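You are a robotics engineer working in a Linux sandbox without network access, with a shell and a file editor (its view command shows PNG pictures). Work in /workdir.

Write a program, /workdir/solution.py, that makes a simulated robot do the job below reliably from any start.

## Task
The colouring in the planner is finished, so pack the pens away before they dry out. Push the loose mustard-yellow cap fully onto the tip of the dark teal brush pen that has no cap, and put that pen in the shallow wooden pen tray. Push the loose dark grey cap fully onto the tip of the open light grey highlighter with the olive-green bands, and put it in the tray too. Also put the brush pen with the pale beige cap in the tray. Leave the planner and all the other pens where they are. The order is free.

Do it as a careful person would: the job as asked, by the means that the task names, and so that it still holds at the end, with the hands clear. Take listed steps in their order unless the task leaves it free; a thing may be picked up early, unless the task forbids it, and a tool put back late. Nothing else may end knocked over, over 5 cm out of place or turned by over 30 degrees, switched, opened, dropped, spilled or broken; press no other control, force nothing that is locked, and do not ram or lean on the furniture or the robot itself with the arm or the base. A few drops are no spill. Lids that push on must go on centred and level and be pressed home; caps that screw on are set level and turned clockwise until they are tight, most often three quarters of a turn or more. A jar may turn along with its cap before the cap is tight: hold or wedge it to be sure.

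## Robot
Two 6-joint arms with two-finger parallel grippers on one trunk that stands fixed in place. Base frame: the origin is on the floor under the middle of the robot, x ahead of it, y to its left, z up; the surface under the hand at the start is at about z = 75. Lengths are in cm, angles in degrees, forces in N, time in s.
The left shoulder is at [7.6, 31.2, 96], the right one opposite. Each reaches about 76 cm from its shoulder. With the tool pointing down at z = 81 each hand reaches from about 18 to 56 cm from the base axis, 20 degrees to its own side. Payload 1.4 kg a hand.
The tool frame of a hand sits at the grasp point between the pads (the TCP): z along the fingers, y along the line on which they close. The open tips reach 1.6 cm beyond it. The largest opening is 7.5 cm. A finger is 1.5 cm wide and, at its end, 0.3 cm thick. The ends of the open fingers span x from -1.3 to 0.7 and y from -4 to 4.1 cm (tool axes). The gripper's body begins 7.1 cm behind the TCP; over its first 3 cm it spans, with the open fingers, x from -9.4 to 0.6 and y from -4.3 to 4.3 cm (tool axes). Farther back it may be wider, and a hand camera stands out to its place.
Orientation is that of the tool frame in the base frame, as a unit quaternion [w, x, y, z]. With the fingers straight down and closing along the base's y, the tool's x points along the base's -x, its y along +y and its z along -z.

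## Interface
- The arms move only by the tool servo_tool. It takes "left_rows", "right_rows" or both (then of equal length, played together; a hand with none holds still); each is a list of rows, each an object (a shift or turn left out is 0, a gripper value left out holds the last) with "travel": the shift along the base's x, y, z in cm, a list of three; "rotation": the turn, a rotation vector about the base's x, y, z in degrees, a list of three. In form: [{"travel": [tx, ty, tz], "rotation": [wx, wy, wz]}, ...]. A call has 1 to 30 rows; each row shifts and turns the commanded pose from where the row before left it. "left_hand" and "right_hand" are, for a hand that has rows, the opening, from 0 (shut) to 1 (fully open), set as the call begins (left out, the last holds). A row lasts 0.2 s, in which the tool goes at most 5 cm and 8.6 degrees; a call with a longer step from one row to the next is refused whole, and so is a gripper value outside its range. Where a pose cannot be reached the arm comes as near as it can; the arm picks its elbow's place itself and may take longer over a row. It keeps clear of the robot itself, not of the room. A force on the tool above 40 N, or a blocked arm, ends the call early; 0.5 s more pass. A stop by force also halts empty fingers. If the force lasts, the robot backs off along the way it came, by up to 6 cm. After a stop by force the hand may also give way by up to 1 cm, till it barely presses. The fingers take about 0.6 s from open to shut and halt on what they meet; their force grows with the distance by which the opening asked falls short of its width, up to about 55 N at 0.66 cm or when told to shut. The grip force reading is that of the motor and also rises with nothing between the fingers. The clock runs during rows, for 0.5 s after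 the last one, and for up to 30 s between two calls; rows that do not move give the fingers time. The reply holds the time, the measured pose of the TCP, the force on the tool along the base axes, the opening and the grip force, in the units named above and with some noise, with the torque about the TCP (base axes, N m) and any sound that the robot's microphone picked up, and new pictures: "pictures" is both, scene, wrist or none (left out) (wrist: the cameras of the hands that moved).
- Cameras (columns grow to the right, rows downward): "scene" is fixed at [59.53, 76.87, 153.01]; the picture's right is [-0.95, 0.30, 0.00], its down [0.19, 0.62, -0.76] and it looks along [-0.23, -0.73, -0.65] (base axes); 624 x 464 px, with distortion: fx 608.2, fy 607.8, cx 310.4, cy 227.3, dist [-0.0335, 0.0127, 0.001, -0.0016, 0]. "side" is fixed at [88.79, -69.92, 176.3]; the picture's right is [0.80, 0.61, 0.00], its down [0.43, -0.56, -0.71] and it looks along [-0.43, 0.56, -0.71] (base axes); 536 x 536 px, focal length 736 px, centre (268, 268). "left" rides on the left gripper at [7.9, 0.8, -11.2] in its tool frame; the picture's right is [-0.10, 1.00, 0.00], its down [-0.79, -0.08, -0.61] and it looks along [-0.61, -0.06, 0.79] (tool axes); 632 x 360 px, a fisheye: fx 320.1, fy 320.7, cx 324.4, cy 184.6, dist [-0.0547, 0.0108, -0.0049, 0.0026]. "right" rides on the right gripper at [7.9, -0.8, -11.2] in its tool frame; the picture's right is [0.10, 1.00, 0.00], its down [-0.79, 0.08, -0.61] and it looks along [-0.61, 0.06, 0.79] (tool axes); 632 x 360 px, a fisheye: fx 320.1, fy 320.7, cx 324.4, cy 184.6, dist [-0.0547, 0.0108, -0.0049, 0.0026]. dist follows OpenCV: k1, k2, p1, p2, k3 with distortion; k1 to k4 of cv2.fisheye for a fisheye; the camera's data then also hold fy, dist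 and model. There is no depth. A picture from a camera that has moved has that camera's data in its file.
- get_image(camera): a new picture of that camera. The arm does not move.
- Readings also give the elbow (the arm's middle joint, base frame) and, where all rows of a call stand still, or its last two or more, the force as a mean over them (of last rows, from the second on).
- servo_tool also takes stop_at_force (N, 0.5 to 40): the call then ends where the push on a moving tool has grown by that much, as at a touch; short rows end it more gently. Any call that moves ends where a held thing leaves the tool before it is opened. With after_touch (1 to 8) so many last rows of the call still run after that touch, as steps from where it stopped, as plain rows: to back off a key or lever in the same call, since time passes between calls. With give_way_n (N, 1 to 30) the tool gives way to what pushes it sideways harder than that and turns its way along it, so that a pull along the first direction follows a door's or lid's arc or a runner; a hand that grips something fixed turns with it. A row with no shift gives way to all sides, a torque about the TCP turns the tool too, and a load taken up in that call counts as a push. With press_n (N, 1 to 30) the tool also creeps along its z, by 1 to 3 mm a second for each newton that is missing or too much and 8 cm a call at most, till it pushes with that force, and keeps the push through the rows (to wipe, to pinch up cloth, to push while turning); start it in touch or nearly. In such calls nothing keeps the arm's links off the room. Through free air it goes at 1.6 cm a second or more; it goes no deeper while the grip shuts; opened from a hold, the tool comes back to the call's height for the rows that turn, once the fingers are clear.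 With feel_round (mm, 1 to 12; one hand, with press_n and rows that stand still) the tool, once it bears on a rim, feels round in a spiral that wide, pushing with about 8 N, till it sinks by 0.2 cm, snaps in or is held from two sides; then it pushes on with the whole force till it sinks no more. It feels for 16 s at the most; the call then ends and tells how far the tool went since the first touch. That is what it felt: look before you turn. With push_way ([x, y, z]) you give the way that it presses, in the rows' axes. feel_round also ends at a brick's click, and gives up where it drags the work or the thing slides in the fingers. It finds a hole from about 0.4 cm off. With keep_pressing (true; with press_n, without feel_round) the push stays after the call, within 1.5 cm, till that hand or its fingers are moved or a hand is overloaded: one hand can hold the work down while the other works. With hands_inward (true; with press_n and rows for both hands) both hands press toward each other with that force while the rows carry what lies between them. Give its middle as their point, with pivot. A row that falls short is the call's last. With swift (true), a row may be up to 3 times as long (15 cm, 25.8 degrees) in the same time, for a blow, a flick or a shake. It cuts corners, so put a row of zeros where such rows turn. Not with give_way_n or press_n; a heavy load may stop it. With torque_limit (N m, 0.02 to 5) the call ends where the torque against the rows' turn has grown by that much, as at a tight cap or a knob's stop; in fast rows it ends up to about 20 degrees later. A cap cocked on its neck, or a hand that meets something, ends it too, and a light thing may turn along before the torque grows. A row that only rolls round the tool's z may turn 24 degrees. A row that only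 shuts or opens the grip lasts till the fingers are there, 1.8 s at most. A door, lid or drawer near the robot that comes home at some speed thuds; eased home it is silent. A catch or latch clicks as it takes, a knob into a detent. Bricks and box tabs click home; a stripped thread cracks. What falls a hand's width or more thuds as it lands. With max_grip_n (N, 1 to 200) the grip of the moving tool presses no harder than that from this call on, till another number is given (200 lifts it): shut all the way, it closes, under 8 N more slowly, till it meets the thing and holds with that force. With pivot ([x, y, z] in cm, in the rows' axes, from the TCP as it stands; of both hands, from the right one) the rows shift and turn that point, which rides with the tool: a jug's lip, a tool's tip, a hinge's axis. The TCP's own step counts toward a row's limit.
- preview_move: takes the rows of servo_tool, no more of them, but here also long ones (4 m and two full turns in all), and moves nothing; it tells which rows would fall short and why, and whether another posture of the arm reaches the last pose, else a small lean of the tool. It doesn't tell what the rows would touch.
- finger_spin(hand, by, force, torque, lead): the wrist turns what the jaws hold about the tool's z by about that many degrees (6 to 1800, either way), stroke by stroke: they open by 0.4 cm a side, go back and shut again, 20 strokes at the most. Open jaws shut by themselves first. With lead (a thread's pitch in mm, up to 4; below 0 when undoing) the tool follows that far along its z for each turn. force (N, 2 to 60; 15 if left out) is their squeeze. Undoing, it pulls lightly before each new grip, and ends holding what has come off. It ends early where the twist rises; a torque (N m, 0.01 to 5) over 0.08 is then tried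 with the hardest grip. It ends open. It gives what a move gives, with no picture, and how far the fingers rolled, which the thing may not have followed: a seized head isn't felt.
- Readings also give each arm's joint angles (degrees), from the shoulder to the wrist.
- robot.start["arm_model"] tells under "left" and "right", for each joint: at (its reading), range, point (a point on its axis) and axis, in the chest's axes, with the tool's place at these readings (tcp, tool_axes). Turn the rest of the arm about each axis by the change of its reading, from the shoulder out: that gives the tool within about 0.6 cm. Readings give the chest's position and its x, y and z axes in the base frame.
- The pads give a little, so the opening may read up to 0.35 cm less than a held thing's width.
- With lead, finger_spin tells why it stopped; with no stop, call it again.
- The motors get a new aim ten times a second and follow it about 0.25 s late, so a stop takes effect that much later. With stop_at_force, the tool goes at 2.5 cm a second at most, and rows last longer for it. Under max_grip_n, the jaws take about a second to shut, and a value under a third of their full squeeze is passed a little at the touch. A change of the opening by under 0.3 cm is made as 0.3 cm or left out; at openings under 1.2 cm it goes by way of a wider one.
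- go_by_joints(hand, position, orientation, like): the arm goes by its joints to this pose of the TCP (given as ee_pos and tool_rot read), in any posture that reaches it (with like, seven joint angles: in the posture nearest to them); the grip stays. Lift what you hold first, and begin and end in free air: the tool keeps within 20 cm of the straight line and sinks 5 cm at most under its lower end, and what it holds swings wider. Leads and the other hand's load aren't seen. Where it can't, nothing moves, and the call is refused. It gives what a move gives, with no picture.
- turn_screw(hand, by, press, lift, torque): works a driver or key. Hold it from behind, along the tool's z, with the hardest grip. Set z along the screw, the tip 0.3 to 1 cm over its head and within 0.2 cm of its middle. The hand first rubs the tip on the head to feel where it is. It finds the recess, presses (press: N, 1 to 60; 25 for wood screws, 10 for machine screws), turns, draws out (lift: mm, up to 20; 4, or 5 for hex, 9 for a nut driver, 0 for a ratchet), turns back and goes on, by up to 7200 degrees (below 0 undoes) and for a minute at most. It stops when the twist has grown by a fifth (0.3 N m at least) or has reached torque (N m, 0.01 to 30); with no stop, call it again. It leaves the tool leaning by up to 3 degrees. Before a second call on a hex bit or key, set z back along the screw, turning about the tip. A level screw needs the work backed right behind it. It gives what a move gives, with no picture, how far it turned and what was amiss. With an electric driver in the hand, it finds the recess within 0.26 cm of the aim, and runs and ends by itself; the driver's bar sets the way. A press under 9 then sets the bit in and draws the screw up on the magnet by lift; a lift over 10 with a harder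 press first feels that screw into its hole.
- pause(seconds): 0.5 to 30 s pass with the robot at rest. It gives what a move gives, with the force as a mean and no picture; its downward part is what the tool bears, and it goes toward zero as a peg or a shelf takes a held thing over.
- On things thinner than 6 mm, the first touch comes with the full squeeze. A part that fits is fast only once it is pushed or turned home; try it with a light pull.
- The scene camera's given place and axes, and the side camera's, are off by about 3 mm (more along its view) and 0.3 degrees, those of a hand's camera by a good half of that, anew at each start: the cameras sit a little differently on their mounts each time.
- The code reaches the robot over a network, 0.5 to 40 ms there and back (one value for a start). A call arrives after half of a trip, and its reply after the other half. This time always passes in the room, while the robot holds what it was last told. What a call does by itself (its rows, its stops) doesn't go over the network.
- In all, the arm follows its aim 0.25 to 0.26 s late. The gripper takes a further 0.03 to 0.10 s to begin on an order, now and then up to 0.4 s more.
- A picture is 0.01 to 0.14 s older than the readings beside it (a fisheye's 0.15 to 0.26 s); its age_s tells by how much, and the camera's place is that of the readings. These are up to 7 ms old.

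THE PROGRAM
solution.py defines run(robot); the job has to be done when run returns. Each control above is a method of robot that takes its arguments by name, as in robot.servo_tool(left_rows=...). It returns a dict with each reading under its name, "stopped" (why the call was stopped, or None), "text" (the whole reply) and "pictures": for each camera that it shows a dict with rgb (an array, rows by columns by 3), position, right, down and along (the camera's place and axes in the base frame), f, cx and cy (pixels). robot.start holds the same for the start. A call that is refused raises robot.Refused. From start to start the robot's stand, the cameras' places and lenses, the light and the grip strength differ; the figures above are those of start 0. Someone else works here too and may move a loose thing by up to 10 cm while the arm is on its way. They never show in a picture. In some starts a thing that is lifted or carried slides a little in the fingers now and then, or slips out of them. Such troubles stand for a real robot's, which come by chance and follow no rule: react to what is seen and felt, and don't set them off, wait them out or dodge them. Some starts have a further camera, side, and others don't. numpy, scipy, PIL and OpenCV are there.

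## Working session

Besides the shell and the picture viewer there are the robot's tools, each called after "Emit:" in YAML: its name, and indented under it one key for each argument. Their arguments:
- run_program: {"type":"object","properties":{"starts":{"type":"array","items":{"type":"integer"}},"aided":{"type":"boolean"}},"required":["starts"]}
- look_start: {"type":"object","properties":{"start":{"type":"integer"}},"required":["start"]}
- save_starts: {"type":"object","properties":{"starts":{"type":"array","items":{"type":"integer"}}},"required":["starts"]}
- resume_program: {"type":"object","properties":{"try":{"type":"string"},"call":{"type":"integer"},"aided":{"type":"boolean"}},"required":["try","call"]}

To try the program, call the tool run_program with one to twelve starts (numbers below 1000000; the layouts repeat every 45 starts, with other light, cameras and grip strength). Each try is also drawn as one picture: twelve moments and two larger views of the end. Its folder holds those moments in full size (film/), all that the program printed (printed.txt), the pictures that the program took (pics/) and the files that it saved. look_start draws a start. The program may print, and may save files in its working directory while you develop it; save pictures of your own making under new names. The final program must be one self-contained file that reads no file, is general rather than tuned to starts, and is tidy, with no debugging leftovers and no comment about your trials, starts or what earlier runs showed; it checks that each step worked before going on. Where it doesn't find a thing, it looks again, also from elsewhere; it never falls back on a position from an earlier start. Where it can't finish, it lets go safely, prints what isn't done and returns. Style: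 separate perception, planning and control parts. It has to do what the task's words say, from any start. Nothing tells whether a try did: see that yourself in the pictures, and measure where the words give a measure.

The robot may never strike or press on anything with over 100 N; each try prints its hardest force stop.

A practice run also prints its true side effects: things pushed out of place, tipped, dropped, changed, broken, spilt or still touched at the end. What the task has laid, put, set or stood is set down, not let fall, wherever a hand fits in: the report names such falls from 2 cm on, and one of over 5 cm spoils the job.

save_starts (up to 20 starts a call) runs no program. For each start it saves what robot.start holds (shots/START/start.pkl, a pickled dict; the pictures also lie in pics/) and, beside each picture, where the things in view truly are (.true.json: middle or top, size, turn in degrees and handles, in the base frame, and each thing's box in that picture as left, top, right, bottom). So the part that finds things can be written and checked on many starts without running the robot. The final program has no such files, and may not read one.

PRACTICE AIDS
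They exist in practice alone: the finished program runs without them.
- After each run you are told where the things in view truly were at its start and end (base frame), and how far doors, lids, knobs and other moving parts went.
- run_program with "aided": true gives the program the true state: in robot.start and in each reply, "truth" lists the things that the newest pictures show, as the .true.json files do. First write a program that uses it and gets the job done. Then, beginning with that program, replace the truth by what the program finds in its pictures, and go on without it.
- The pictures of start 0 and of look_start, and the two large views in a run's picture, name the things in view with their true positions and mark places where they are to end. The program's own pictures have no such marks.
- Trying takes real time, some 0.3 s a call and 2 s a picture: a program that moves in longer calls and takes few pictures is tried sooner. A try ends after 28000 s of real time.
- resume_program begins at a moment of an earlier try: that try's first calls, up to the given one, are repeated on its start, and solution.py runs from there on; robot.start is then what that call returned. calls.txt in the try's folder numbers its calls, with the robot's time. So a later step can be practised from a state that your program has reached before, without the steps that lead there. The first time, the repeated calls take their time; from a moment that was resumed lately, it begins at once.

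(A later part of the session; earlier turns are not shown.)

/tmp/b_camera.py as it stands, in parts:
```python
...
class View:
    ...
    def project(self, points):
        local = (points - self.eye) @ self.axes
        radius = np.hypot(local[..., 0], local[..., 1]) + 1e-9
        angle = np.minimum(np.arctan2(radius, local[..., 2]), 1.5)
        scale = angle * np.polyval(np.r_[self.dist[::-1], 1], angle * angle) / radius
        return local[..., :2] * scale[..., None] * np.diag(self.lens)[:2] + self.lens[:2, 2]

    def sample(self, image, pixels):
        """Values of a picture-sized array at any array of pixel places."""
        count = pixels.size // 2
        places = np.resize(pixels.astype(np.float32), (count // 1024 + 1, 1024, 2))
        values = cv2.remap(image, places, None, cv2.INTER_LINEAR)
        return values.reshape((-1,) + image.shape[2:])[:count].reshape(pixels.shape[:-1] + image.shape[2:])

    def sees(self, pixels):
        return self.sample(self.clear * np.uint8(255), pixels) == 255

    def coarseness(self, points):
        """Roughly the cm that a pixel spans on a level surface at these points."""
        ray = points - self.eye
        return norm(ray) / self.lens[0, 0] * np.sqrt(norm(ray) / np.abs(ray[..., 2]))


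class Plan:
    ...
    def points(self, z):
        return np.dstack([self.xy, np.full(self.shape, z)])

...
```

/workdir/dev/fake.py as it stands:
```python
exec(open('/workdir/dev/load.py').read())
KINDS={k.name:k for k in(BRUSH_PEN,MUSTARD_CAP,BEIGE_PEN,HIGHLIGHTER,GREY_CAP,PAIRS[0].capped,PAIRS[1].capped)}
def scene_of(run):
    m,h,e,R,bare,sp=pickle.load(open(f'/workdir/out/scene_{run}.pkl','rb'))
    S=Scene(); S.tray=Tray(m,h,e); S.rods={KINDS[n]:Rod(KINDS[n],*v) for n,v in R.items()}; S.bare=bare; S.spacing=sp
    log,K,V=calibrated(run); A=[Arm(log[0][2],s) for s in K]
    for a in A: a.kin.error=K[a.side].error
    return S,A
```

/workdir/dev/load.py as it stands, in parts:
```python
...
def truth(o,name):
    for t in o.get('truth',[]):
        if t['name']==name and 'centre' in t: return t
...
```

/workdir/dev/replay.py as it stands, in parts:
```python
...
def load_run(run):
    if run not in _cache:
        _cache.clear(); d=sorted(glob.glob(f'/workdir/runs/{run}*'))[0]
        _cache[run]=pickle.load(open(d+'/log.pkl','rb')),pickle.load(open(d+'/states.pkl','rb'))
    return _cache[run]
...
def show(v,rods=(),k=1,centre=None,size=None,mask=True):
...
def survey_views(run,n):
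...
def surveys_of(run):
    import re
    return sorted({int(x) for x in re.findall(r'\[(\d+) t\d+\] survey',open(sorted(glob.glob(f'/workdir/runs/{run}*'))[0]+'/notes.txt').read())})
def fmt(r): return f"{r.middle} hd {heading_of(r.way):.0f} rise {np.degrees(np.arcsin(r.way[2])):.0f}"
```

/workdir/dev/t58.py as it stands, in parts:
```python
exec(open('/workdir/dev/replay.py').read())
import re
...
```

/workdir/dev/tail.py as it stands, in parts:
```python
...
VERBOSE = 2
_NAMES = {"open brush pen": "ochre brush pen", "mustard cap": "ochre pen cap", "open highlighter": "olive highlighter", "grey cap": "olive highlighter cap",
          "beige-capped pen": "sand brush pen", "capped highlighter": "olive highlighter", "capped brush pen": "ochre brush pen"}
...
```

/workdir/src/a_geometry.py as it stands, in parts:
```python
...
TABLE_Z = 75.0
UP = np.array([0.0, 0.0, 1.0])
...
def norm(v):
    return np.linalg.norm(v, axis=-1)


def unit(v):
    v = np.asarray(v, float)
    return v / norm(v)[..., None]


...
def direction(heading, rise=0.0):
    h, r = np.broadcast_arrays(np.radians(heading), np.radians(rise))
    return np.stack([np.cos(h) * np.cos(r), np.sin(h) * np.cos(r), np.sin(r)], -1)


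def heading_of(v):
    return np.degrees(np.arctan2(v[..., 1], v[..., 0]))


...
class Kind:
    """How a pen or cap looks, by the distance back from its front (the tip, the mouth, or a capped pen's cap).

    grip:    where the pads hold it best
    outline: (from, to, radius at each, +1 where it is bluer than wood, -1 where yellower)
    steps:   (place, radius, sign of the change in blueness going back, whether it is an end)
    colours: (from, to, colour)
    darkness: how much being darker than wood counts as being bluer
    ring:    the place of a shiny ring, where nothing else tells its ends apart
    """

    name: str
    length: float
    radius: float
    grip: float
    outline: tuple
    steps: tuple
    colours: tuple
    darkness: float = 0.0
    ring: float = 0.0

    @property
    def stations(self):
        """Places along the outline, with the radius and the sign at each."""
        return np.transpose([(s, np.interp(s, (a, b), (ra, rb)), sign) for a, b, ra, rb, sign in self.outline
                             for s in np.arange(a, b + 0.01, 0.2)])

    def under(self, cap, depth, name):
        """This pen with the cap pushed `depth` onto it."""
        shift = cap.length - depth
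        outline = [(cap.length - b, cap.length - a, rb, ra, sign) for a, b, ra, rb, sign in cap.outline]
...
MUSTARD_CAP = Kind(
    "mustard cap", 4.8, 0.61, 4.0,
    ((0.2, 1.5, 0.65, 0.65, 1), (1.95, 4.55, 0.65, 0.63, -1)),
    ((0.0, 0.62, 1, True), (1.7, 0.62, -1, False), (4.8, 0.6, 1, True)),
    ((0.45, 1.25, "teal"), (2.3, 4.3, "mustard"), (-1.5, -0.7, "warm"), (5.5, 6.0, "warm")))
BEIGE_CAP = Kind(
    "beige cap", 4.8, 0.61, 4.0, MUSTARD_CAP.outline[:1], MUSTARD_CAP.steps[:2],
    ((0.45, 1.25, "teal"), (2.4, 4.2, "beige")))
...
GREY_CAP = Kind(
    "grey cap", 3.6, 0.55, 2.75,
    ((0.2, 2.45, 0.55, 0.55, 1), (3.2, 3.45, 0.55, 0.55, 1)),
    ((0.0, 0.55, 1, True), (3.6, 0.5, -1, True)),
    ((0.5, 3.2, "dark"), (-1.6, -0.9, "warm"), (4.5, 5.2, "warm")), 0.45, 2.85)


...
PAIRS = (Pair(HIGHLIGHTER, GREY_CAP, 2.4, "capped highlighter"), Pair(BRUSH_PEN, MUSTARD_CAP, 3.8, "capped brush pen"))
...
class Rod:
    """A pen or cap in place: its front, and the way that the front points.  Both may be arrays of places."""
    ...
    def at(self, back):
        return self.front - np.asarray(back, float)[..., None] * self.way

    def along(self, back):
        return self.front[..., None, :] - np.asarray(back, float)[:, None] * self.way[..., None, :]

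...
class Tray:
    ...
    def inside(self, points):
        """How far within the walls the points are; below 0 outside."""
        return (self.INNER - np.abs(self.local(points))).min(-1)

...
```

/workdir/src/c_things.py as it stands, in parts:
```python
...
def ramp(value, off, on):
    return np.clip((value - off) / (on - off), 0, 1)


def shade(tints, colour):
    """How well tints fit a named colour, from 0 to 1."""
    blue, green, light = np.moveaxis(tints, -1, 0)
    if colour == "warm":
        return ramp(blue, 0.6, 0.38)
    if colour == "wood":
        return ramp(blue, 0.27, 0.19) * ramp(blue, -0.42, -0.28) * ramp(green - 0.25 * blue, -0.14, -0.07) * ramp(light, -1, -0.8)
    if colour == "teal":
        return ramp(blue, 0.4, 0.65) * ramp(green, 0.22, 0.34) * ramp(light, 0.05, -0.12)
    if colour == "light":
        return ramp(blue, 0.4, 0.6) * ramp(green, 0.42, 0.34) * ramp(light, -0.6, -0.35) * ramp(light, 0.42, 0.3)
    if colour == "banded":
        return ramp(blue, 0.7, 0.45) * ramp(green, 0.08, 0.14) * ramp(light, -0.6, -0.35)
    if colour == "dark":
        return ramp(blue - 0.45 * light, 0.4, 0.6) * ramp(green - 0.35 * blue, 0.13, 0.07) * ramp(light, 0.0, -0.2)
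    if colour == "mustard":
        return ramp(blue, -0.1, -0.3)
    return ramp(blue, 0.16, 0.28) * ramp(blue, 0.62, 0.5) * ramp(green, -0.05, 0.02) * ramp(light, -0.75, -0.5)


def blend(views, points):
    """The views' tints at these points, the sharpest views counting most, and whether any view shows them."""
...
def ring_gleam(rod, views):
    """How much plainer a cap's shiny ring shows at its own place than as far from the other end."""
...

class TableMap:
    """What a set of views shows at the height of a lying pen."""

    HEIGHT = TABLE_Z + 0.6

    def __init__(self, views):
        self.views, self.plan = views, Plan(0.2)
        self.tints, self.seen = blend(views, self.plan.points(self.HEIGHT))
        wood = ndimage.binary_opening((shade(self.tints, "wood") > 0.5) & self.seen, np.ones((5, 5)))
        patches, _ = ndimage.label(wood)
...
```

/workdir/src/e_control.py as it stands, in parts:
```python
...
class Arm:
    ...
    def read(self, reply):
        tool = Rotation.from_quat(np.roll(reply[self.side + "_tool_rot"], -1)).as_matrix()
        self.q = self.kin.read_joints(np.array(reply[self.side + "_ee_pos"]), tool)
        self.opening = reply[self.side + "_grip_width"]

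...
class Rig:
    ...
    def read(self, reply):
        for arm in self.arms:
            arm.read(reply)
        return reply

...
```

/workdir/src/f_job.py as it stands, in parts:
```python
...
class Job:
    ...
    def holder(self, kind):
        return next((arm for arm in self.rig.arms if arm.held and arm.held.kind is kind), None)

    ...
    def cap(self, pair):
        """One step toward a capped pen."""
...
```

View /workdir/out/a.png

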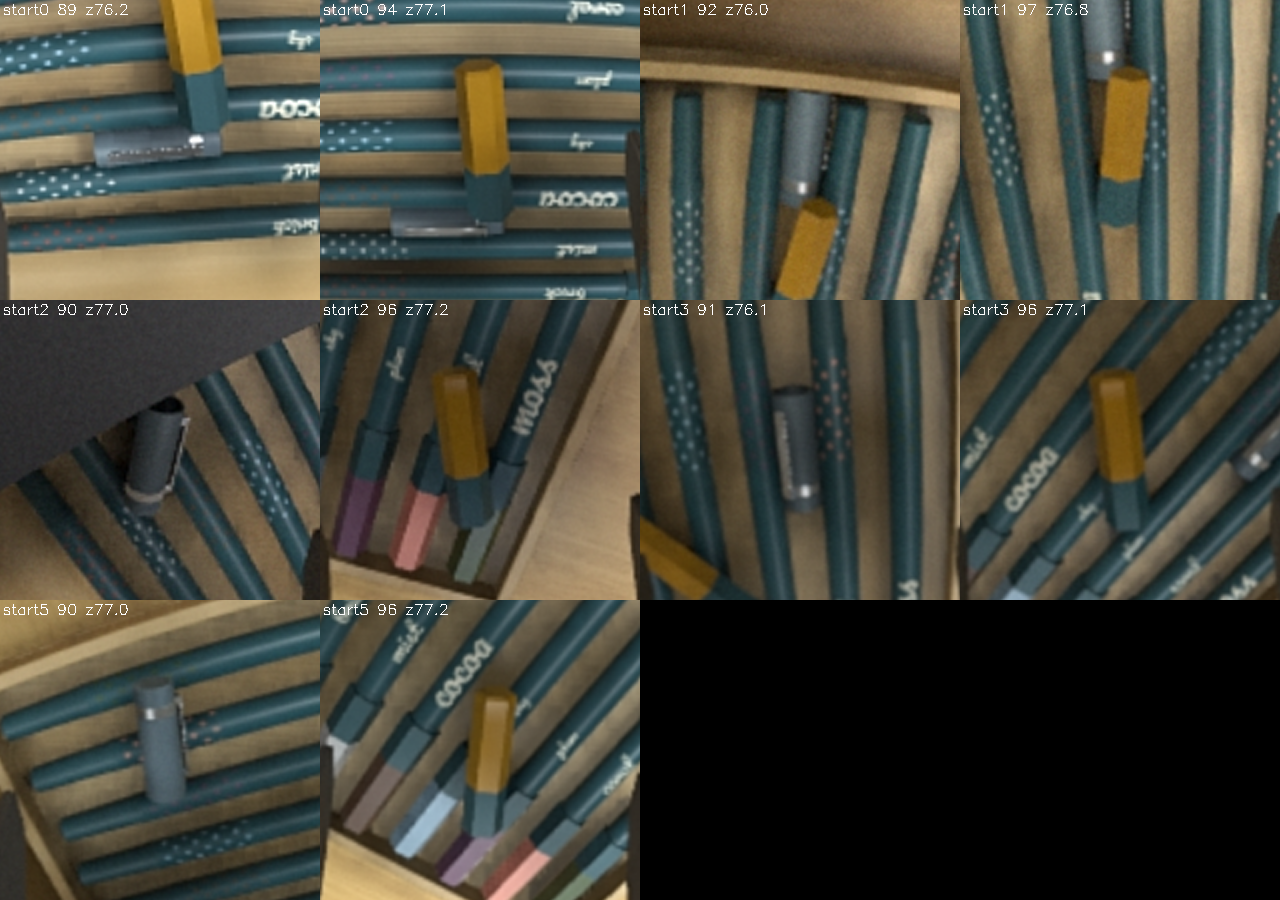

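```bash
cd /workdir; cp -r src old/src_021pre; python3 - <<'EOF'
import re
p='src/a_geometry.py'; s=open(p).read()
s=s.replace('''    ring:    the place of a shiny ring, where nothing else tells its ends apart
    """
''','''    ring:    the place of a shiny ring, where nothing else tells its ends apart
    patch:   (from, to, colour) of the part by which a cap is known among other things
    """
''')
s=s.replace('''    ring: float = 0.0

''','''    ring: float = 0.0
    patch: tuple = ()

''')
s=s.replace('''(-1.5, -0.7, "warm"), (5.5, 6.0, "warm")))
BEIGE_CAP''','''(-1.5, -0.7, "warm"), (5.5, 6.0, "warm")),
    patch=(1.7, 4.8, "mustard"))
BEIGE_CAP''')
s=s.replace('''(4.5, 5.2, "warm")), 0.45, 2.85)''','''(4.5, 5.2, "warm")),
    darkness=0.45, ring=2.85, patch=(0.0, 3.6, "slate"))''')
open(p,'w').write(s)
p='src/c_things.py'; s=open(p).read()
s=s.replace('''    if colour == "mustard":
        return ramp(blue, -0.1, -0.3)
''','''    if colour == "slate":
        return ramp(blue, 0.5, 0.65) * ramp(green - 0.35 * blue, 0.11, 0.06) * ramp(light, 0.1, -0.1)
    if colour == "mustard":
        return ramp(blue, -0.1, -0.3)
''')
s=s.replace('''class TableMap:
''','''def patch_likeness(rod, views, masks):
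    """How well each of an array of places shows a cap's patch of colour, and none of that colour round it.
    `masks` holds each view's shade of the colour."""
    first, last, _ = rod.kind.patch
    spine, total, weights = rod.along(np.linspace(first + 0.25, last - 0.25, 7)), 0.0, 1e-9
    for view, mask in zip(views, masks):
        across = np.cross(unit(spine[:, 3] - view.eye), rod.way)
        slant = norm(across)[:, None]
        beyond = rod.way * (0.25 + (0.25 + rod.kind.radius * np.sqrt(1 - slant**2)) / slant)
        lengthwise = np.concatenate([spine, spine[:, :1] + beyond[:, None], spine[:, -1:] - beyond[:, None]], 1)
        sideways = (rod.kind.radius * np.array([-0.6, 0, 0.6, -1.5, 1.5]))[:, None] * unit(across)[:, None]
        pixels = view.project(lengthwise[:, :, None] + sideways[:, None])
        shades = view.sample(mask, pixels)
        around = np.c_[shades[:, :7, 3:].mean(1), shades[:, 7:, :3].mean(2)]
        weight = view.sees(pixels).all((1, 2)) * slant[:, 0] ** 2 / (view.coarseness(spine[:, 3]) + 0.05) ** 3
        total += weight * shades[:, :7, :3].mean((1, 2)) * (1 - 0.7 * around).prod(1)
        weights += weight
    return total / weights


def recognise_patch(rod, views, swing=12.0):
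    """Like recognise, for a cap that lies among other things: its place is refined by its colour alone."""
    kind, chance, lift = rod.kind, np.random.default_rng(0), 0.7 * (len(views) > 1)
    centre = np.mean(kind.patch[:2])
    masks = [cv2.GaussianBlur(shade(view.tints, kind.patch[2]).astype(np.float32), (0, 0), 1.0) for view in views]
    state = np.r_[rod.at(centre), heading_of(rod.way), np.degrees(np.arcsin(rod.way[2]))]
    spread = np.array([0.7, 0.7, lift, swing, 6 * lift])
    for _ in range(9):
        trials = state + spread * chance.standard_normal((500, 5))
        ways = direction(trials[:, 3], trials[:, 4])
        scores = patch_likeness(Rod(kind, trials[:, :3] + centre * ways, ways), views, masks)
        best = trials[np.argsort(-scores)[:10]]
        state, spread = best[0], 0.35 * spread + 0.35 * best.std(0)
    way = direction(*state[3:])
    return Rod(kind, state[:3] + centre * way, way), scores.max()


class TableMap:
''')
open(p,'w').write(s)
EOF
cat dev/load.py | head -30
cat > dev/t52.py <<'EOF'
# colour-patch search: true candidate and best false one, per logged survey
exec(open('/workdir/dev/replay.py').read())
import time
NAMES={MUSTARD_CAP:'ochre pen cap',GREY_CAP:'olive highlighter cap'}
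def patches(T,kind,tray):
    allowed=(T.on_table|(tray.inside(T.plan.xy)>-1)); out=[]
    heights=TABLE_Z+np.array([0.7,1.3,2.1]); maps=[]
    for z in heights:
        tints,seen=blend(T.views,T.plan.points(z)); m=shade(tints,kind.patch[2])*seen
        maps.append((ndimage.gaussian_filter(m,0.45/T.plan.step)-ndimage.gaussian_filter(m,1.8/T.plan.step))*allowed)
    maps=np.array(maps)
    for _ in range(8):
        k,i,j=np.unravel_index(maps.argmax(),maps.shape)
        if maps[k,i,j]<0.2: break
        c=np.r_[T.plan.xy[i,j],heights[k]]; v=maps[k,i,j]; maps[:,norm(T.plan.xy-c[:2])<2.5]=0
        V=sorted(T.views,key=lambda v:v.coarseness(c)+1-v.sees(v.project(c)))[:5]
        out.append(recognise_patch(Rod(kind,c+np.mean(kind.patch[:2])*direction(0),direction(0)),V,70.)+(v,V))
    return out
for run in sys.argv[1:]:
  log,_=load_run(run)
  for n in surveys_of(run)[-1:] if run.startswith('020') else surveys_of(run):
    try: J,V=survey_views(run,n)
    except Exception as e: print(run,n,'skip',e); continue
    if len(V)<3: continue
    T=TableMap(V); tray=J.scene.tray
    for kind,pair in ((GREY_CAP,PAIRS[0]),(MUSTARD_CAP,PAIRS[1])):
        if J.holder(kind) or pair in J.capped: continue
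        t=[truth(log[v.n][2],NAMES[kind]) for v in V]; t=[x for x in t if x and 'centre' in x]; t0=time.time()
        res=sorted(patches(T,kind,tray),key=lambda e:-e[1])
        print(run,n,kind.name,t and (t[0]['centre'],t[0]['yaw'],t[0]['tilt']),f'{time.time()-t0:.1f}s')
        for r,s,v,W in res[:3]: print(f'      {s:.2f} seed {v:.2f}',fmt(r),'patch',r.at(np.mean(kind.patch[:2])), f'ring {ring_gleam(r,W):.2f}' if kind.ring else '')
EOF
dev/build.sh dev/tail.py; python3 dev/t52.py 020_start0 020_start1 020_start2 020_start3 020_start5
```

```text
import glob,pickle,time,sys,os
for f in sorted(glob.glob('/workdir/src/[a-f]_*.py')): exec(compile(open(f).read(),f,'exec'))
np.set_printoptions(suppress=True,linewidth=200,precision=2)
exec(open('/workdir/dev/mont.py').read().split('if __name__')[0])
def quat_axes(q): return Rotation.from_quat(q,scalar_first=True).as_matrix()
def views_of(run):
    log=pickle.load(open(f'/workdir/runs/{run}/log.pkl','rb')); st=log[0][2]
    K={s:Kinematics(st,s) for s in('left','right')}; V=[]
    for i,(n,k,o) in enumerate(log):
        for s in K:
            if i and s in o.get('pictures',{}):
                v=View(o['pictures'][s],K[s],K[s].read_joints(np.array(o[s+'_ee_pos']),quat_axes(o[s+'_tool_rot'])),o[s+'_grip_width']); v.o=o; v.n=i; V.append(v)
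    return log,K,V
def truth(o,name):
    for t in o.get('truth',[]):
        if t['name']==name and 'centre' in t: return t
def calibrated(run,first=(0,1,3),n=11):
    log,K,V=views_of(run); fn=f'/workdir/out/cal_{run}.pkl'
    if os.path.exists(fn):
        E,P=pickle.load(open(fn,'rb'))
        for s in K: K[s].error=E[s]
        for v,p in zip(V,P): v.place(); v.eye,v.axes=p
    else:
        W=[v for i,v in enumerate(V) if i%11!=2]+[V[2],V[13]]; print(calibrate(W))
        pickle.dump(({s:K[s].error for s in K},[(v.eye,v.axes) for v in V]),open(fn,'wb'))
    return log,K,V
def ortho(v,plan,z):
    px=v.project(plan.points(z)); return (v.sample(v.rgb,px)*np.where(v.sees(px),1,.3)[...,None]).astype(np.uint8)[::-1,::-1,::-1]

def draw_rod(im,v,rod,col=(0,0,255),k=1):
2090 solution.py
020_start0 86 grey cap ([36.3, 1.3, 76.2], 180.0, 91) 1.6s
      0.43 seed 0.65 [45.52  5.43 76.94] hd 1 rise -2 patch [45.52  5.43 76.94] ring 0.02
      0.39 seed 0.44 [35.84  1.73 76.79] hd -173 rise -3 patch [35.84  1.73 76.79] ring -0.35
      0.37 seed 0.57 [ 68.8  -28.79  75.29] hd 40 rise -3 patch [ 68.8  -28.79  75.29] ring -0.06
020_start0 86 mustard cap ([37.4, 4.7, 77.1], -175.0, 91) 1.1s
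      0.82 seed 0.53 [37.04  4.91 77.47] hd -93 rise 12 patch [37.08  5.74 77.3 ] 
      0.24 seed 0.35 [73.55 36.27 78.92] hd -128 rise 11 patch [74.07 36.93 78.76] 
      0.24 seed 0.37 [76.8  37.62 77.63] hd -127 rise 11 patch [77.31 38.28 77.47] 
020_start1 90 grey cap ([25.0, -1.5, 76.0], -89.0, 91) 1.6s
      0.75 seed 0.65 [24.79 -1.39 76.26] hd -2 rise -3 patch [24.79 -1.39 76.26] ring -0.40
      0.47 seed 0.62 [40.58  0.5  76.91] hd 3 rise -5 patch [40.58  0.5  76.91] ring 0.01
      0.46 seed 0.47 [27.74 -6.48 76.25] hd -3 rise -2 patch [27.74 -6.48 76.25] ring 0.03
020_start1 90 mustard cap ([28.8, -1.3, 76.8], -100.0, 86) 1.1s
      0.93 seed 0.66 [28.57 -1.18 76.71] hd -10 rise -12 patch [27.75 -1.04 76.88] 
      0.23 seed 0.24 [74.15 33.55 76.31] hd 29 rise 12 patch [73.42 33.15 76.13] 
      0.23 seed 0.25 [71.5  32.7  76.37] hd -101 rise 15 patch [71.67 33.5  76.14] 
020_start2 88 grey cap ([20.7, 2.2, 77.0], -126.0, 101) 1.5s
      0.54 seed 0.52 [36.18  3.92 76.24] hd -4 rise -8 patch [36.18  3.92 76.24] ring 0.05
      0.53 seed 0.54 [23.21  8.23 76.16] hd -5 rise -1 patch [23.21  8.23 76.16] ring 0.08
      0.45 seed 0.47 [20.55  1.7  76.93] hd -38 rise 3 patch [20.55  1.7  76.93] ring -0.23
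020_start2 88 mustard cap ([32.3, 9.1, 77.2], -66.0, 92) 1.2s
      0.91 seed 0.70 [32.23  8.63 77.28] hd 27 rise 1 patch [31.47  8.25 77.27] 
      0.18 seed 0.33 [68.11 38.94 74.96] hd -126 rise 10 patch [68.6  39.61 74.81] 
      0.17 seed 0.28 [65.64 38.31 77.79] hd 50 rise 6 patch [65.1  37.67 77.71] 
020_start3 88 grey cap ([29.6, 7.5, 76.1], 91.0, 91) 1.7s
      0.44 seed 0.51 [ 60.11 -35.17  75.68] hd 118 rise 25 patch [ 60.11 -35.17  75.68] ring 0.25
      0.42 seed 0.63 [40.9   4.95 75.98] hd -5 rise -5 patch [40.9   4.95 75.98] ring 0.03
      0.41 seed 0.39 [29.5   7.44 76.54] hd 0 rise 0 patch [29.5   7.44 76.54] ring -0.38
020_start3 88 mustard cap ([32.8, 3.8, 77.1], -47.0, 91) 1.2s
      0.78 seed 0.66 [32.87  3.63 76.83] hd 41 rise -1 patch [32.23  3.07 76.84] 
      0.15 seed 0.23 [76.37 41.25 75.79] hd 56 rise -14 patch [75.91 40.56 76.  ] 
      0.13 seed 0.23 [72.9  39.63 77.44] hd 59 rise -12 patch [72.47 38.92 77.62] 
020_start5 87 grey cap ([28.2, 4.1, 77.0], 167.0, 90) 1.6s
      0.42 seed 0.64 [40.99  0.87 76.89] hd -7 rise 0 patch [40.99  0.87 76.89] ring -0.11
      0.41 seed 0.63 [28.57  3.84 76.13] hd 6 rise -7 patch [28.57  3.84 76.13] ring -0.03
      0.40 seed 0.48 [ 58.09 -38.29  77.27] hd 103 rise 14 patch [ 58.09 -38.29  77.27] ring -0.29
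020_start5 87 mustard cap ([37.2, -0.4, 77.2], -60.0, 94) 1.1s
      0.85 seed 0.55 [37.24 -0.14 77.28] hd 36 rise 3 patch [36.55 -0.63 77.24] 
      0.27 seed 0.30 [72.17 33.72 77.21] hd -126 rise 10 patch [72.67 34.4  77.06] 
      0.27 seed 0.29 [75.21 34.84 75.88] hd -124 rise 13 patch [75.68 35.53 75.69] 
```

```bash
cd /workdir; cat > dev/v9.py <<'EOF'
exec(open('/workdir/dev/replay.py').read())
rows=[]
for run in sys.argv[1:]:
    log,_=load_run(run); n=surveys_of(run)[-1]; J,V=survey_views(run,n)
    t=[truth(log[v.n][2],'olive highlighter cap') for v in V]; t=[x for x in t if x and 'centre' in x][0]; c=np.array(t['centre'])
    V=sorted(V,key=lambda v:v.coarseness(c)+1-v.sees(v.project(c)))[:3]; ims=[]
    for v in V:
        ims.append(show(v,(),2,c,(220,200),False)); cv2.putText(ims[-1],f"{v.coarseness(c):.2f}",(2,14),0,.5,(255,255,255),1)
        rgb=v.rgb; v.rgb=np.dstack([(shade(v.tints,'slate')*255).astype(np.uint8)]*3); ims.append(show(v,(),2,c,(220,200),False)); v.rgb=rgb
    rows.append(np.hstack(ims))
cv2.imwrite('/workdir/out/a.png',np.vstack(rows))
EOF
python3 dev/v9.py 020_start0 020_start1 020_start2 020_start3 020_start5
```

```text
(no output)
```

View /workdir/out/a.png

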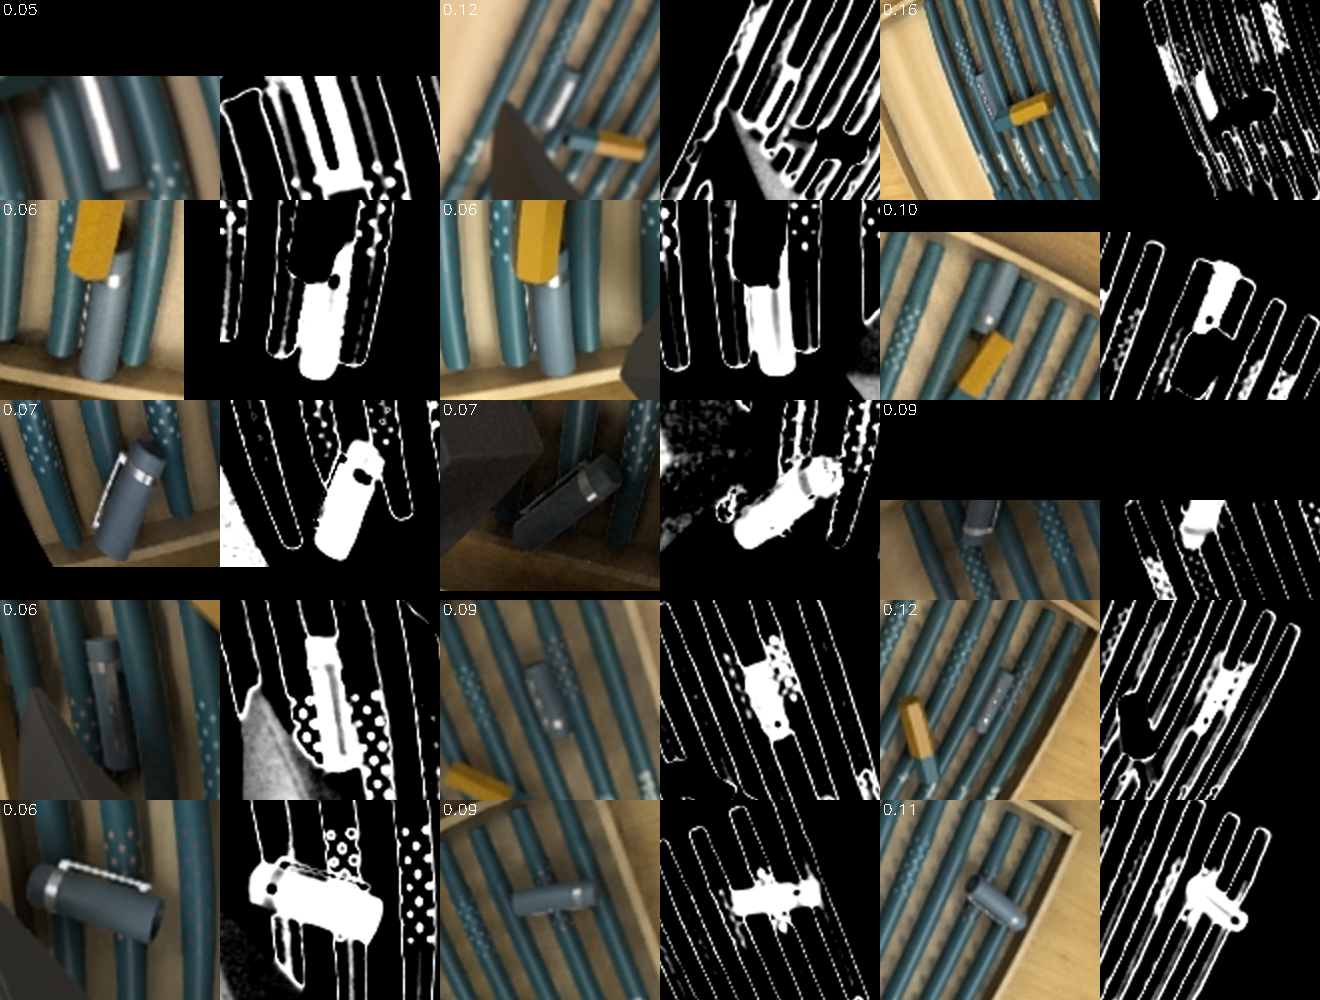

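```bash
cd /workdir; for r in runs/019_start1[0-7]; do echo == $r; grep -E "MEET|TAKE|PUT|TROUBLE" $r/notes.txt | cut -c1-110 | head -16; done
```

```text
== runs/019_start10
[30 t73] TAKE open highlighter right back 8.7 way [1. 0. 0.]
[40 t109] PUT right open highlighter mid [ 30.   -22.    75.55] hd -140.0 rise 0.0
[50 t126] TAKE grey cap right back 2.9 way [0.64 0.   0.77]
[59 t142] TAKE open highlighter left back 4.3 way [0.98 0.   0.21]
[71 t170] MEET left [31. 24. 82.] -75.0 0.26 [-20. -60.]
[73 t182] TROUBLE a move was cut short: stopped in row 11 (right hand): the held thing left the tool; the comm
[89 t221] PUT left open highlighter mid [30.   38.   75.55] hd -120.0 rise 0.0
[131 t319] TROUBLE the grey cap is not found
[163 t401] TROUBLE the grey cap is not found
[193 t476] TROUBLE the grey cap is not found
[223 t554] TAKE mustard cap left back 2.4 way [-1. -0. -0.]
[234 t582] PUT left mustard cap mid [38.   30.   75.61] hd -80.0 rise 0.0
[244 t601] TAKE open brush pen left back 4.9 way [-1. -0. -0.]
[255 t624] PUT left open brush pen mid [28.  20.  75.5] hd -20.0 rise 0.0
[266 t643] TAKE mustard cap left back 4.0 way [1. 0. 0.]
[277 t669] TAKE open brush pen right back 4.9 way [1. 0. 0.]
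== runs/019_start11
[30 t72] TAKE open highlighter right back 6.2 way [1. 0. 0.]
[41 t110] PUT right open highlighter mid [34.   -8.   76.05] hd 180.0 rise 0.0
[53 t132] TAKE grey cap right back 2.9 way [0.64 0.   0.77]
[63 t151] TAKE open highlighter left back 4.3 way [1. 0. 0.]
[75 t177] MEET left [34. 24. 82.] -75.0 0.26 [-20. -60.]
[104 t230] PUT left capped highlighter mid [33.18 -7.2  76.05] hd -179.9 rise -0.0
[118 t261] TAKE mustard cap left back 2.4 way [-1. -0. -0.]
[128 t282] PUT left mustard cap mid [32.   18.   75.61] hd -20.0 rise 0.0
[138 t300] TAKE open brush pen left back 12.5 way [-1. -0. -0.]
[148 t319] PUT left open brush pen mid [42.  26.  75.5] hd -100.0 rise 0.0
[159 t340] TAKE mustard cap right back 4.0 way [1. 0. 0.]
[171 t370] TAKE open brush pen left back 4.9 way [1. 0. 0.]
[181 t394] MEET left [31. -9. 82.] 150.0 0.0 [60. 10.]
[213 t456] PUT left capped brush pen mid [33.18 -4.44 76.  ] hd -179.9 rise -0.0
[229 t491] TAKE beige-capped pen left back 8.1 way [-0.91 -0.    0.41]
[239 t510] PUT left beige-capped pen mid [33.18 -9.95 76.  ] hd 0.1 rise 0.0
== runs/019_start12
[30 t73] TAKE open highlighter right back 4.3 way [1. 0. 0.]
[39 t105] PUT right open highlighter mid [38.   -8.   76.05] hd 180.0 rise 0.0
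[50 t126] TAKE grey cap right back 2.9 way [0.64 0.   0.77]
[60 t145] TAKE open highlighter left back 4.3 way [ 0.98  0.   -0.21]
[72 t172] MEET left [31. 21. 82.] -60.0 0.26 [-30. -50.]
[102 t229] PUT left capped highlighter mid [38.07 -7.06 76.05] hd -179.8 rise -0.0
[116 t262] TAKE mustard cap left back 4.0 way [-1. -0. -0.]
[125 t282] PUT left mustard cap mid [34.   18.   75.61] hd -20.0 rise 0.0
[136 t300] TAKE open brush pen left back 12.6 way [-0.98 -0.    0.21]
[147 t322] PUT left open brush pen mid [46.  26.  75.5] hd 80.0 rise 0.0
[158 t343] TAKE mustard cap right back 4.0 way [1. 0. 0.]
[171 t374] TAKE open brush pen left back 4.9 way [1. 0. 0.]
[183 t402] MEET left [31. -9. 82.] 150.0 0.0 [60. 10.]
[217 t466] PUT left capped brush pen mid [38.06 -4.32 76.  ] hd -179.8 rise -0.0
[233 t500] TAKE beige-capped pen left back 13.4 way [-0.91 -0.    0.41]
[244 t522] PUT left beige-capped pen mid [38.08 -9.79 76.  ] hd 0.2 rise 0.0
== runs/019_start13
[30 t73] TAKE open highlighter right back 6.2 way [1. 0. 0.]
[41 t109] PUT right open highlighter mid [ 32.   -12.    76.05] hd -160.0 rise 0.0
[51 t128] TAKE grey cap right back 2.9 way [0.64 0.   0.77]
[63 t151] TAKE open highlighter left back 4.3 way [1. 0. 0.]
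[74 t176] MEET left [34. 18. 82.] -75.0 0.26 [-30. -60.]
[76 t186] TROUBLE a move was cut short: stopped in row 8 (right hand): the held thing left the tool; the comma
[92 t225] TAKE grey cap right back 1.8 way [-1. -0. -0.]
[102 t246] PUT right grey cap mid [ 36.   -36.    75.55] hd 80.0 rise 0.0
[110 t261] TROUBLE a move was cut short: stopped in row 5 (right hand): the force on the tool passed its limit
[111 t264] PUT right grey cap mid [ 36.   -36.    75.55] hd -20.0 rise 0.0
[121 t283] TAKE grey cap right back 1.8 way [-0.98 -0.    0.21]
[130 t299] PUT right grey cap mid [ 38.   -34.    75.55] hd -100.0 rise 0.0
[141 t320] TAKE grey cap right back 2.8 way [0.98 0.   0.21]
[153 t348] MEET left [ 31. -12.  82.] 150.0 0.0 [60.  0.]
[203 t438] TROUBLE the grey cap does not go on
[207 t450] PUT left open highlighter mid [44.   26.   75.55] hd 120.0 rise 0.0
== runs/019_start14
[30 t73] TAKE open highlighter right back 8.7 way [1. 0. 0.]
[40 t109] PUT right open highlighter mid [ 28.   -22.    75.55] hd -140.0 rise 0.0
[52 t130] TAKE grey cap right back 2.9 way [0.64 0.   0.77]
[61 t147] TAKE open highlighter left back 4.3 way [0.98 0.   0.21]
[74 t175] MEET left [31. 24. 82.] -75.0 0.26 [-20. -60.]
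[105 t236] PUT left capped highlighter mid [27.94 -7.1  76.05] hd 179.5 rise -0.0
[119 t267] TAKE mustard cap left back 2.4 way [-1. -0. -0.]
[129 t290] PUT left mustard cap mid [36.   30.   75.61] hd -80.0 rise 0.0
[139 t308] TAKE open brush pen left back 4.9 way [-1. -0. -0.]
[150 t331] PUT left open brush pen mid [30.  20.  75.5] hd -20.0 rise 0.0
[162 t353] TAKE mustard cap left back 4.0 way [1. 0. 0.]
[172 t376] TAKE open brush pen right back 4.9 way [1. 0. 0.]
[185 t406] MEET right [31. -9. 82.] -30.0 0.0 [10. 60.]
[218 t469] PUT right capped brush pen mid [27.97 -4.34 76.  ] hd 179.5 rise -0.0
[234 t506] TAKE beige-capped pen left back 13.2 way [-1. -0. -0.]
[245 t530] PUT left beige-capped pen mid [27.92 -9.85 76.  ] hd -0.5 rise 0.0
== runs/019_start15
[30 t73] TAKE open highlighter right back 6.2 way [1. 0. 0.]
[39 t106] PUT right open highlighter mid [32.   -8.   76.05] hd 180.0 rise 0.0
[50 t126] TAKE grey cap right back 2.9 way [0.64 0.   0.77]
[60 t144] TAKE open highlighter left back 4.3 way [1. 0. 0.]
[71 t169] MEET left [34. 24. 82.] -75.0 0.26 [-30. -60.]
[102 t226] PUT left capped highlighter mid [32.77 -7.31 76.05] hd 179.5 rise -0.0
[115 t255] TAKE mustard cap left back 2.4 way [-1. -0. -0.]
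[126 t279] PUT left mustard cap mid [34.   18.   75.61] hd -20.0 rise 0.0
[136 t296] TAKE open brush pen left back 12.5 way [-1. -0. -0.]
[146 t316] PUT left open brush pen mid [44.  26.  75.5] hd -100.0 rise 0.0
[157 t337] TAKE mustard cap right back 4.0 way [1. 0. 0.]
[170 t370] TAKE open brush pen left back 4.9 way [1. 0. 0.]
[171 t373] TROUBLE a move was cut short: stopped in row 11 (right hand): the held thing left the tool; the com
[202 t448] TROUBLE the mustard cap is not found
[233 t524] TROUBLE the mustard cap is not found
[265 t605] TAKE mustard cap right back 4.0 way [1. 0. 0.]
== runs/019_start16
[30 t73] TAKE open highlighter right back 4.3 way [1. 0. 0.]
[41 t109] PUT right open highlighter mid [38.   -6.   76.05] hd 180.0 rise 0.0
[51 t127] TAKE grey cap right back 2.9 way [0.64 0.   0.77]
[61 t145] TAKE open highlighter left back 4.3 way [1. 0. 0.]
[73 t171] MEET left [28. 18. 82.] -75.0 0.26 [-30. -60.]
[105 t232] PUT left capped highlighter mid [37.88 -6.95 76.05] hd 179.9 rise -0.0
[118 t263] TAKE mustard cap left back 4.0 way [-1. -0. -0.]
[128 t284] PUT left mustard cap mid [36.   18.   75.61] hd -20.0 rise 0.0
[139 t302] TAKE open brush pen left back 12.5 way [-1. -0. -0.]
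[150 t325] PUT left open brush pen mid [48.  26.  75.5] hd -100.0 rise 0.0
[162 t349] TAKE mustard cap right back 4.0 way [1. 0. 0.]
[175 t379] TAKE open brush pen left back 4.9 way [1. 0. 0.]
[187 t407] MEET left [31. -9. 82.] 150.0 0.0 [60.  0.]
[219 t468] PUT left capped brush pen mid [37.89 -4.22 76.  ] hd 179.9 rise -0.0
[236 t504] TAKE beige-capped pen left back 13.4 way [-0.91 -0.    0.41]
[247 t525] PUT left beige-capped pen mid [37.88 -9.68 76.  ] hd -0.1 rise 0.0
== runs/019_start17
[30 t72] TAKE open highlighter right back 6.2 way [1. 0. 0.]
[39 t105] PUT right open highlighter mid [ 32.   -12.    76.05] hd -160.0 rise 0.0
[49 t123] TAKE grey cap right back 2.9 way [0.64 0.   0.77]
[58 t140] TAKE open highlighter left back 4.3 way [1. 0. 0.]
[69 t165] MEET left [31. 21. 82.] -75.0 0.26 [-20. -60.]
[99 t221] PUT left capped highlighter mid [ 32.95 -12.    76.05] hd 179.8 rise -0.0
[112 t251] TAKE mustard cap left back 4.0 way [-1. -0. -0.]
[122 t273] PUT left mustard cap mid [38.   24.   75.61] hd -100.0 rise 0.0
[134 t295] TAKE open brush pen left back 12.5 way [-1. -0. -0.]
[144 t317] PUT left open brush pen mid [36.  16.  75.5] hd -20.0 rise 0.0
[155 t336] TAKE mustard cap left back 4.0 way [1. 0. 0.]
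[164 t355] TAKE open brush pen right back 4.9 way [1. 0. 0.]
[174 t379] MEET right [31. 15. 82.] -150.0 0.0 [-60.   0.]
[200 t431] TROUBLE a move was cut short: out of reach
[205 t446] MEET right [31. 12. 82.] -150.0 0.0 [-60.   0.]
[206 t452] TROUBLE the left hand has no free way
```

```bash
cd /workdir; python3 - <<'EOF'
p='src/c_things.py'; s=open(p).read()
s=s.replace('''def patch_likeness(rod, views, masks):''','''def patch_mask(view, rod):
    """Where a view shows the colour of a cap's patch, without the details that are much finer than the cap."""
    size = 2 * round(0.28 * view.lens[0, 0] / norm(rod.middle - view.eye)) + 1
    tints = cv2.medianBlur(np.clip(60 * view.tints + 128, 0, 255).astype(np.uint8), size)
    mask = cv2.medianBlur((255 * shade((tints - 128.0) / 60, rod.kind.patch[2])).astype(np.uint8), size)
    return cv2.GaussianBlur(mask / np.float32(255), (0, 0), size / 5)


def patch_likeness(rod, views, masks):''')
s=s.replace('''    masks = [cv2.GaussianBlur(shade(view.tints, kind.patch[2]).astype(np.float32), (0, 0), 1.0) for view in views]
''','''    masks = [patch_mask(view, rod) for view in views]
''')
open(p,'w').write(s)
p='dev/v9.py'; s=open(p).read()
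s=s.replace("(shade(v.tints,'slate')*255)","(patch_mask(v,Rod(GREY_CAP,c,UP*0))*255)").replace("(),2,c","(),1,c")
open(p,'w').write(s)
EOF
python3 dev/v9.py 020_start0 020_start1 020_start2 020_start3 020_start5;  python3 dev/t52.py 020_start0 020_start1 020_start2 020_start3 020_start5 | grep -A3 grey
```

```text
020_start0 86 grey cap ([36.3, 1.3, 76.2], 180.0, 91) 1.8s
      0.46 seed 0.65 [45.86  4.9  76.37] hd -10 rise -11 patch [45.86  4.9  76.37] ring -0.00
      0.40 seed 0.57 [ 68.76 -28.88  75.25] hd 48 rise 3 patch [ 68.76 -28.88  75.25] ring -0.04
      0.39 seed 0.54 [ 67.09 -28.99  76.2 ] hd -133 rise -1 patch [ 67.09 -28.99  76.2 ] ring 0.11
--
020_start1 90 grey cap ([25.0, -1.5, 76.0], -89.0, 91) 2.0s
      0.66 seed 0.65 [24.69 -1.36 76.38] hd 1 rise 7 patch [24.69 -1.36 76.38] ring -0.10
      0.56 seed 0.47 [27.91 -6.5  76.27] hd -1 rise 1 patch [27.91 -6.5  76.27] ring 0.01
      0.49 seed 0.45 [ 34.63 -27.84  75.68] hd 6 rise 2 patch [ 34.63 -27.84  75.68] ring 0.05
--
020_start2 88 grey cap ([20.7, 2.2, 77.0], -126.0, 101) 2.0s
      0.62 seed 0.54 [23.3   8.22 76.14] hd -4 rise 2 patch [23.3   8.22 76.14] ring 0.01
      0.59 seed 0.52 [36.17  3.98 76.23] hd -2 rise -5 patch [36.17  3.98 76.23] ring 0.12
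      0.51 seed 0.47 [30.68 10.19 76.36] hd 1 rise -9 patch [30.68 10.19 76.36] ring 0.42
--
020_start3 88 grey cap ([29.6, 7.5, 76.1], 91.0, 91) 2.0s
      0.50 seed 0.51 [ 60.6  -34.93  75.4 ] hd -111 rise -1 patch [ 60.6  -34.93  75.4 ] ring -0.07
      0.50 seed 0.63 [41.1   4.76 76.21] hd -15 rise -12 patch [41.1   4.76 76.21] ring -0.02
      0.45 seed 0.40 [35.33 10.61 76.32] hd 3 rise -16 patch [35.33 10.61 76.32] ring 0.52
--
020_start5 87 grey cap ([28.2, 4.1, 77.0], 167.0, 90) 1.9s
      0.47 seed 0.48 [ 58.82 -38.17  76.93] hd 129 rise 17 patch [ 58.82 -38.17  76.93] ring -0.17
      0.43 seed 0.64 [41.47 -0.24 76.16] hd -166 rise 2 patch [41.47 -0.24 76.16] ring 0.01
      0.40 seed 0.63 [28.32  3.87 76.18] hd 3 rise 0 patch [28.32  3.87 76.18] ring -0.07
```

View /workdir/out/a.png

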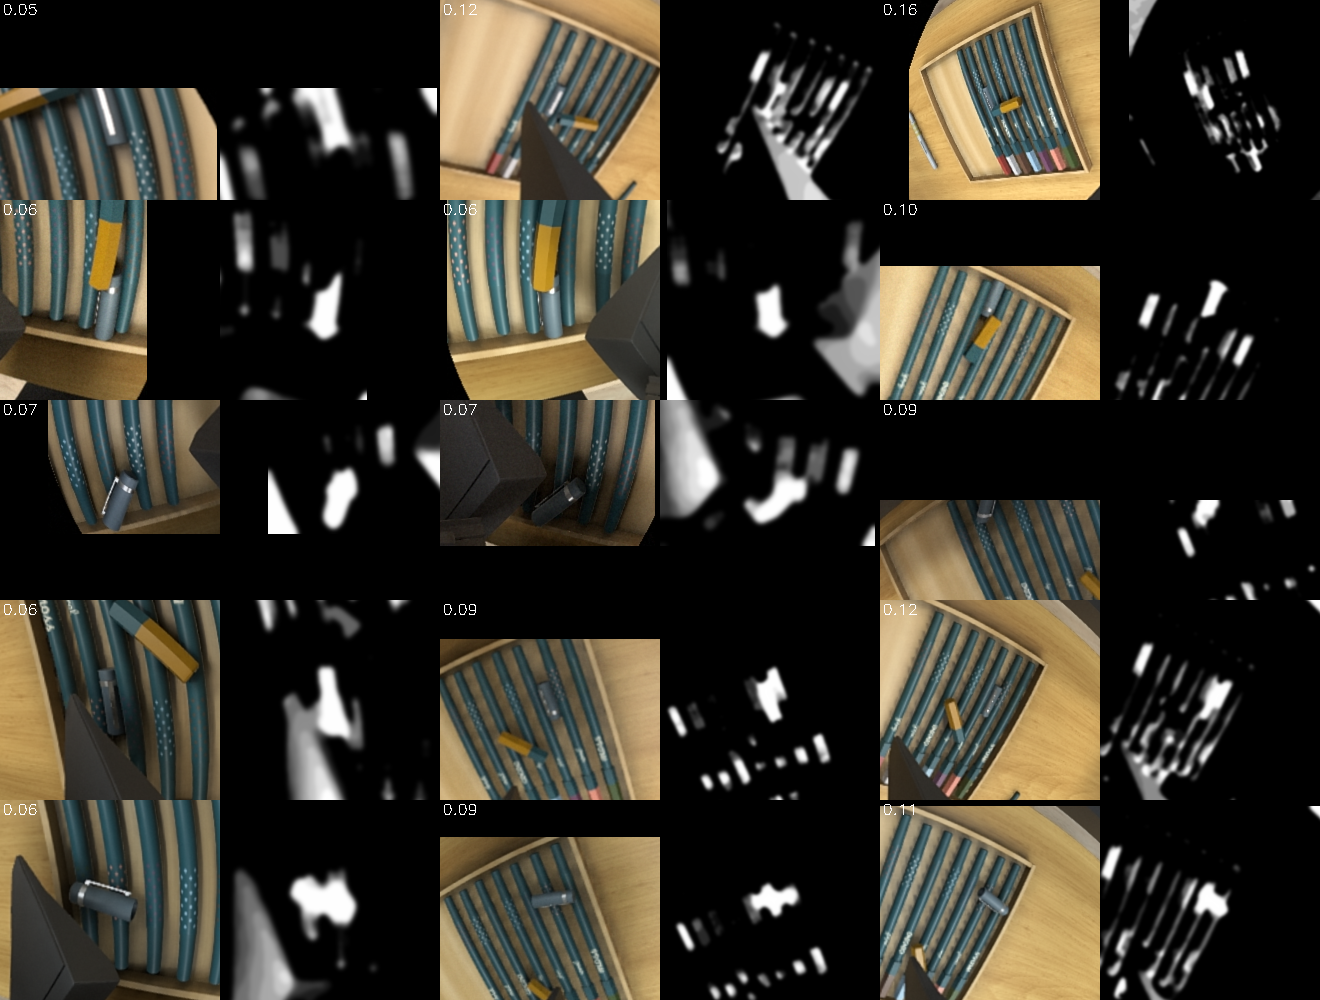

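```bash
cd /workdir; python3 - <<'EOF'
p='src/c_things.py'; s=open(p).read()
a=s.index('def patch_mask'); b=s.index('def patch_likeness')
s=s[:a]+'''def patch_mask(view, rod):
    """Where a view shows the colour of a cap's patch, without the details that are much finer than the cap."""
    size = 2 * round(0.2 * view.lens[0, 0] / norm(rod.middle - view.eye)) + 1
    mask = cv2.morphologyEx(shade(view.tints, rod.kind.patch[2]).astype(np.float32), cv2.MORPH_OPEN,
                            cv2.getStructuringElement(cv2.MORPH_ELLIPSE, (size, size)))
    return cv2.GaussianBlur(mask, (0, 0), size / 5)


'''+s[b:]
s=s.replace('''        return ramp(blue, 0.5, 0.65) * ramp(green - 0.35 * blue, 0.11, 0.06) * ramp(light, 0.1, -0.1)
''','''        return ramp(blue + 0.3 * np.clip(light + 0.4, 0, 1), 0.52, 0.66) * ramp(green - 0.35 * blue, 0.11, 0.06)
''')
open(p,'w').write(s)
EOF
python3 dev/v9.py 020_start0 020_start1 020_start2 020_start3 020_start5;  python3 dev/t52.py 020_start0 020_start1 020_start2 020_start3 020_start5 | grep -A3 grey
```

```text
020_start0 86 grey cap ([36.3, 1.3, 76.2], 180.0, 91) 1.6s
      0.82 seed 0.63 [46.04  0.48 76.34] hd -4 rise -5 patch [46.04  0.48 76.34] ring 0.10
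      0.66 seed 0.66 [45.95  4.62 76.34] hd -4 rise -7 patch [45.95  4.62 76.34] ring 0.13
      0.52 seed 0.60 [35.94  1.62 76.7 ] hd 5 rise 2 patch [35.94  1.62 76.7 ] ring 0.12
--
020_start1 90 grey cap ([25.0, -1.5, 76.0], -89.0, 91) 1.7s
      0.81 seed 0.63 [40.9  -4.53 76.39] hd 10 rise -10 patch [40.9  -4.53 76.39] ring 0.06
      0.79 seed 0.65 [24.67 -1.37 76.34] hd 1 rise 4 patch [24.67 -1.37 76.34] ring -0.10
      0.59 seed 0.65 [40.88 -0.39 76.32] hd -2 rise -3 patch [40.88 -0.39 76.32] ring 0.07
--
020_start2 88 grey cap ([20.7, 2.2, 77.0], -126.0, 101) 1.6s
      0.84 seed 0.62 [35.93 -0.   76.4 ] hd -4 rise -3 patch [35.93 -0.   76.4 ] ring 0.06
      0.77 seed 0.63 [35.89  3.95 76.37] hd 0 rise -4 patch [35.89  3.95 76.37] ring -0.02
      0.51 seed 0.56 [ 24.41 -23.37  75.59] hd 0 rise -2 patch [ 24.41 -23.37  75.59] ring -0.16
--
020_start3 88 grey cap ([29.6, 7.5, 76.1], 91.0, 91) 1.6s
      0.78 seed 0.66 [41.05  0.51 76.36] hd -1 rise -1 patch [41.05  0.51 76.36] ring -0.00
      0.70 seed 0.65 [41.14  4.49 76.25] hd -4 rise -7 patch [41.14  4.49 76.25] ring 0.10
      0.58 seed 0.56 [ 29.91 -22.99  75.81] hd -4 rise -21 patch [ 29.91 -22.99  75.81] ring -0.27
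--
020_start5 87 grey cap ([28.2, 4.1, 77.0], 167.0, 90) 1.6s
      0.77 seed 0.62 [41.3  -4.21 76.36] hd 8 rise -7 patch [41.3  -4.21 76.36] ring 0.06
      0.63 seed 0.63 [28.26  4.45 77.18] hd 79 rise -3 patch [28.26  4.45 77.18] ring -0.53
      0.48 seed 0.67 [41.51 -0.11 76.28] hd 5 rise 3 patch [41.51 -0.11 76.28] ring -0.10
```

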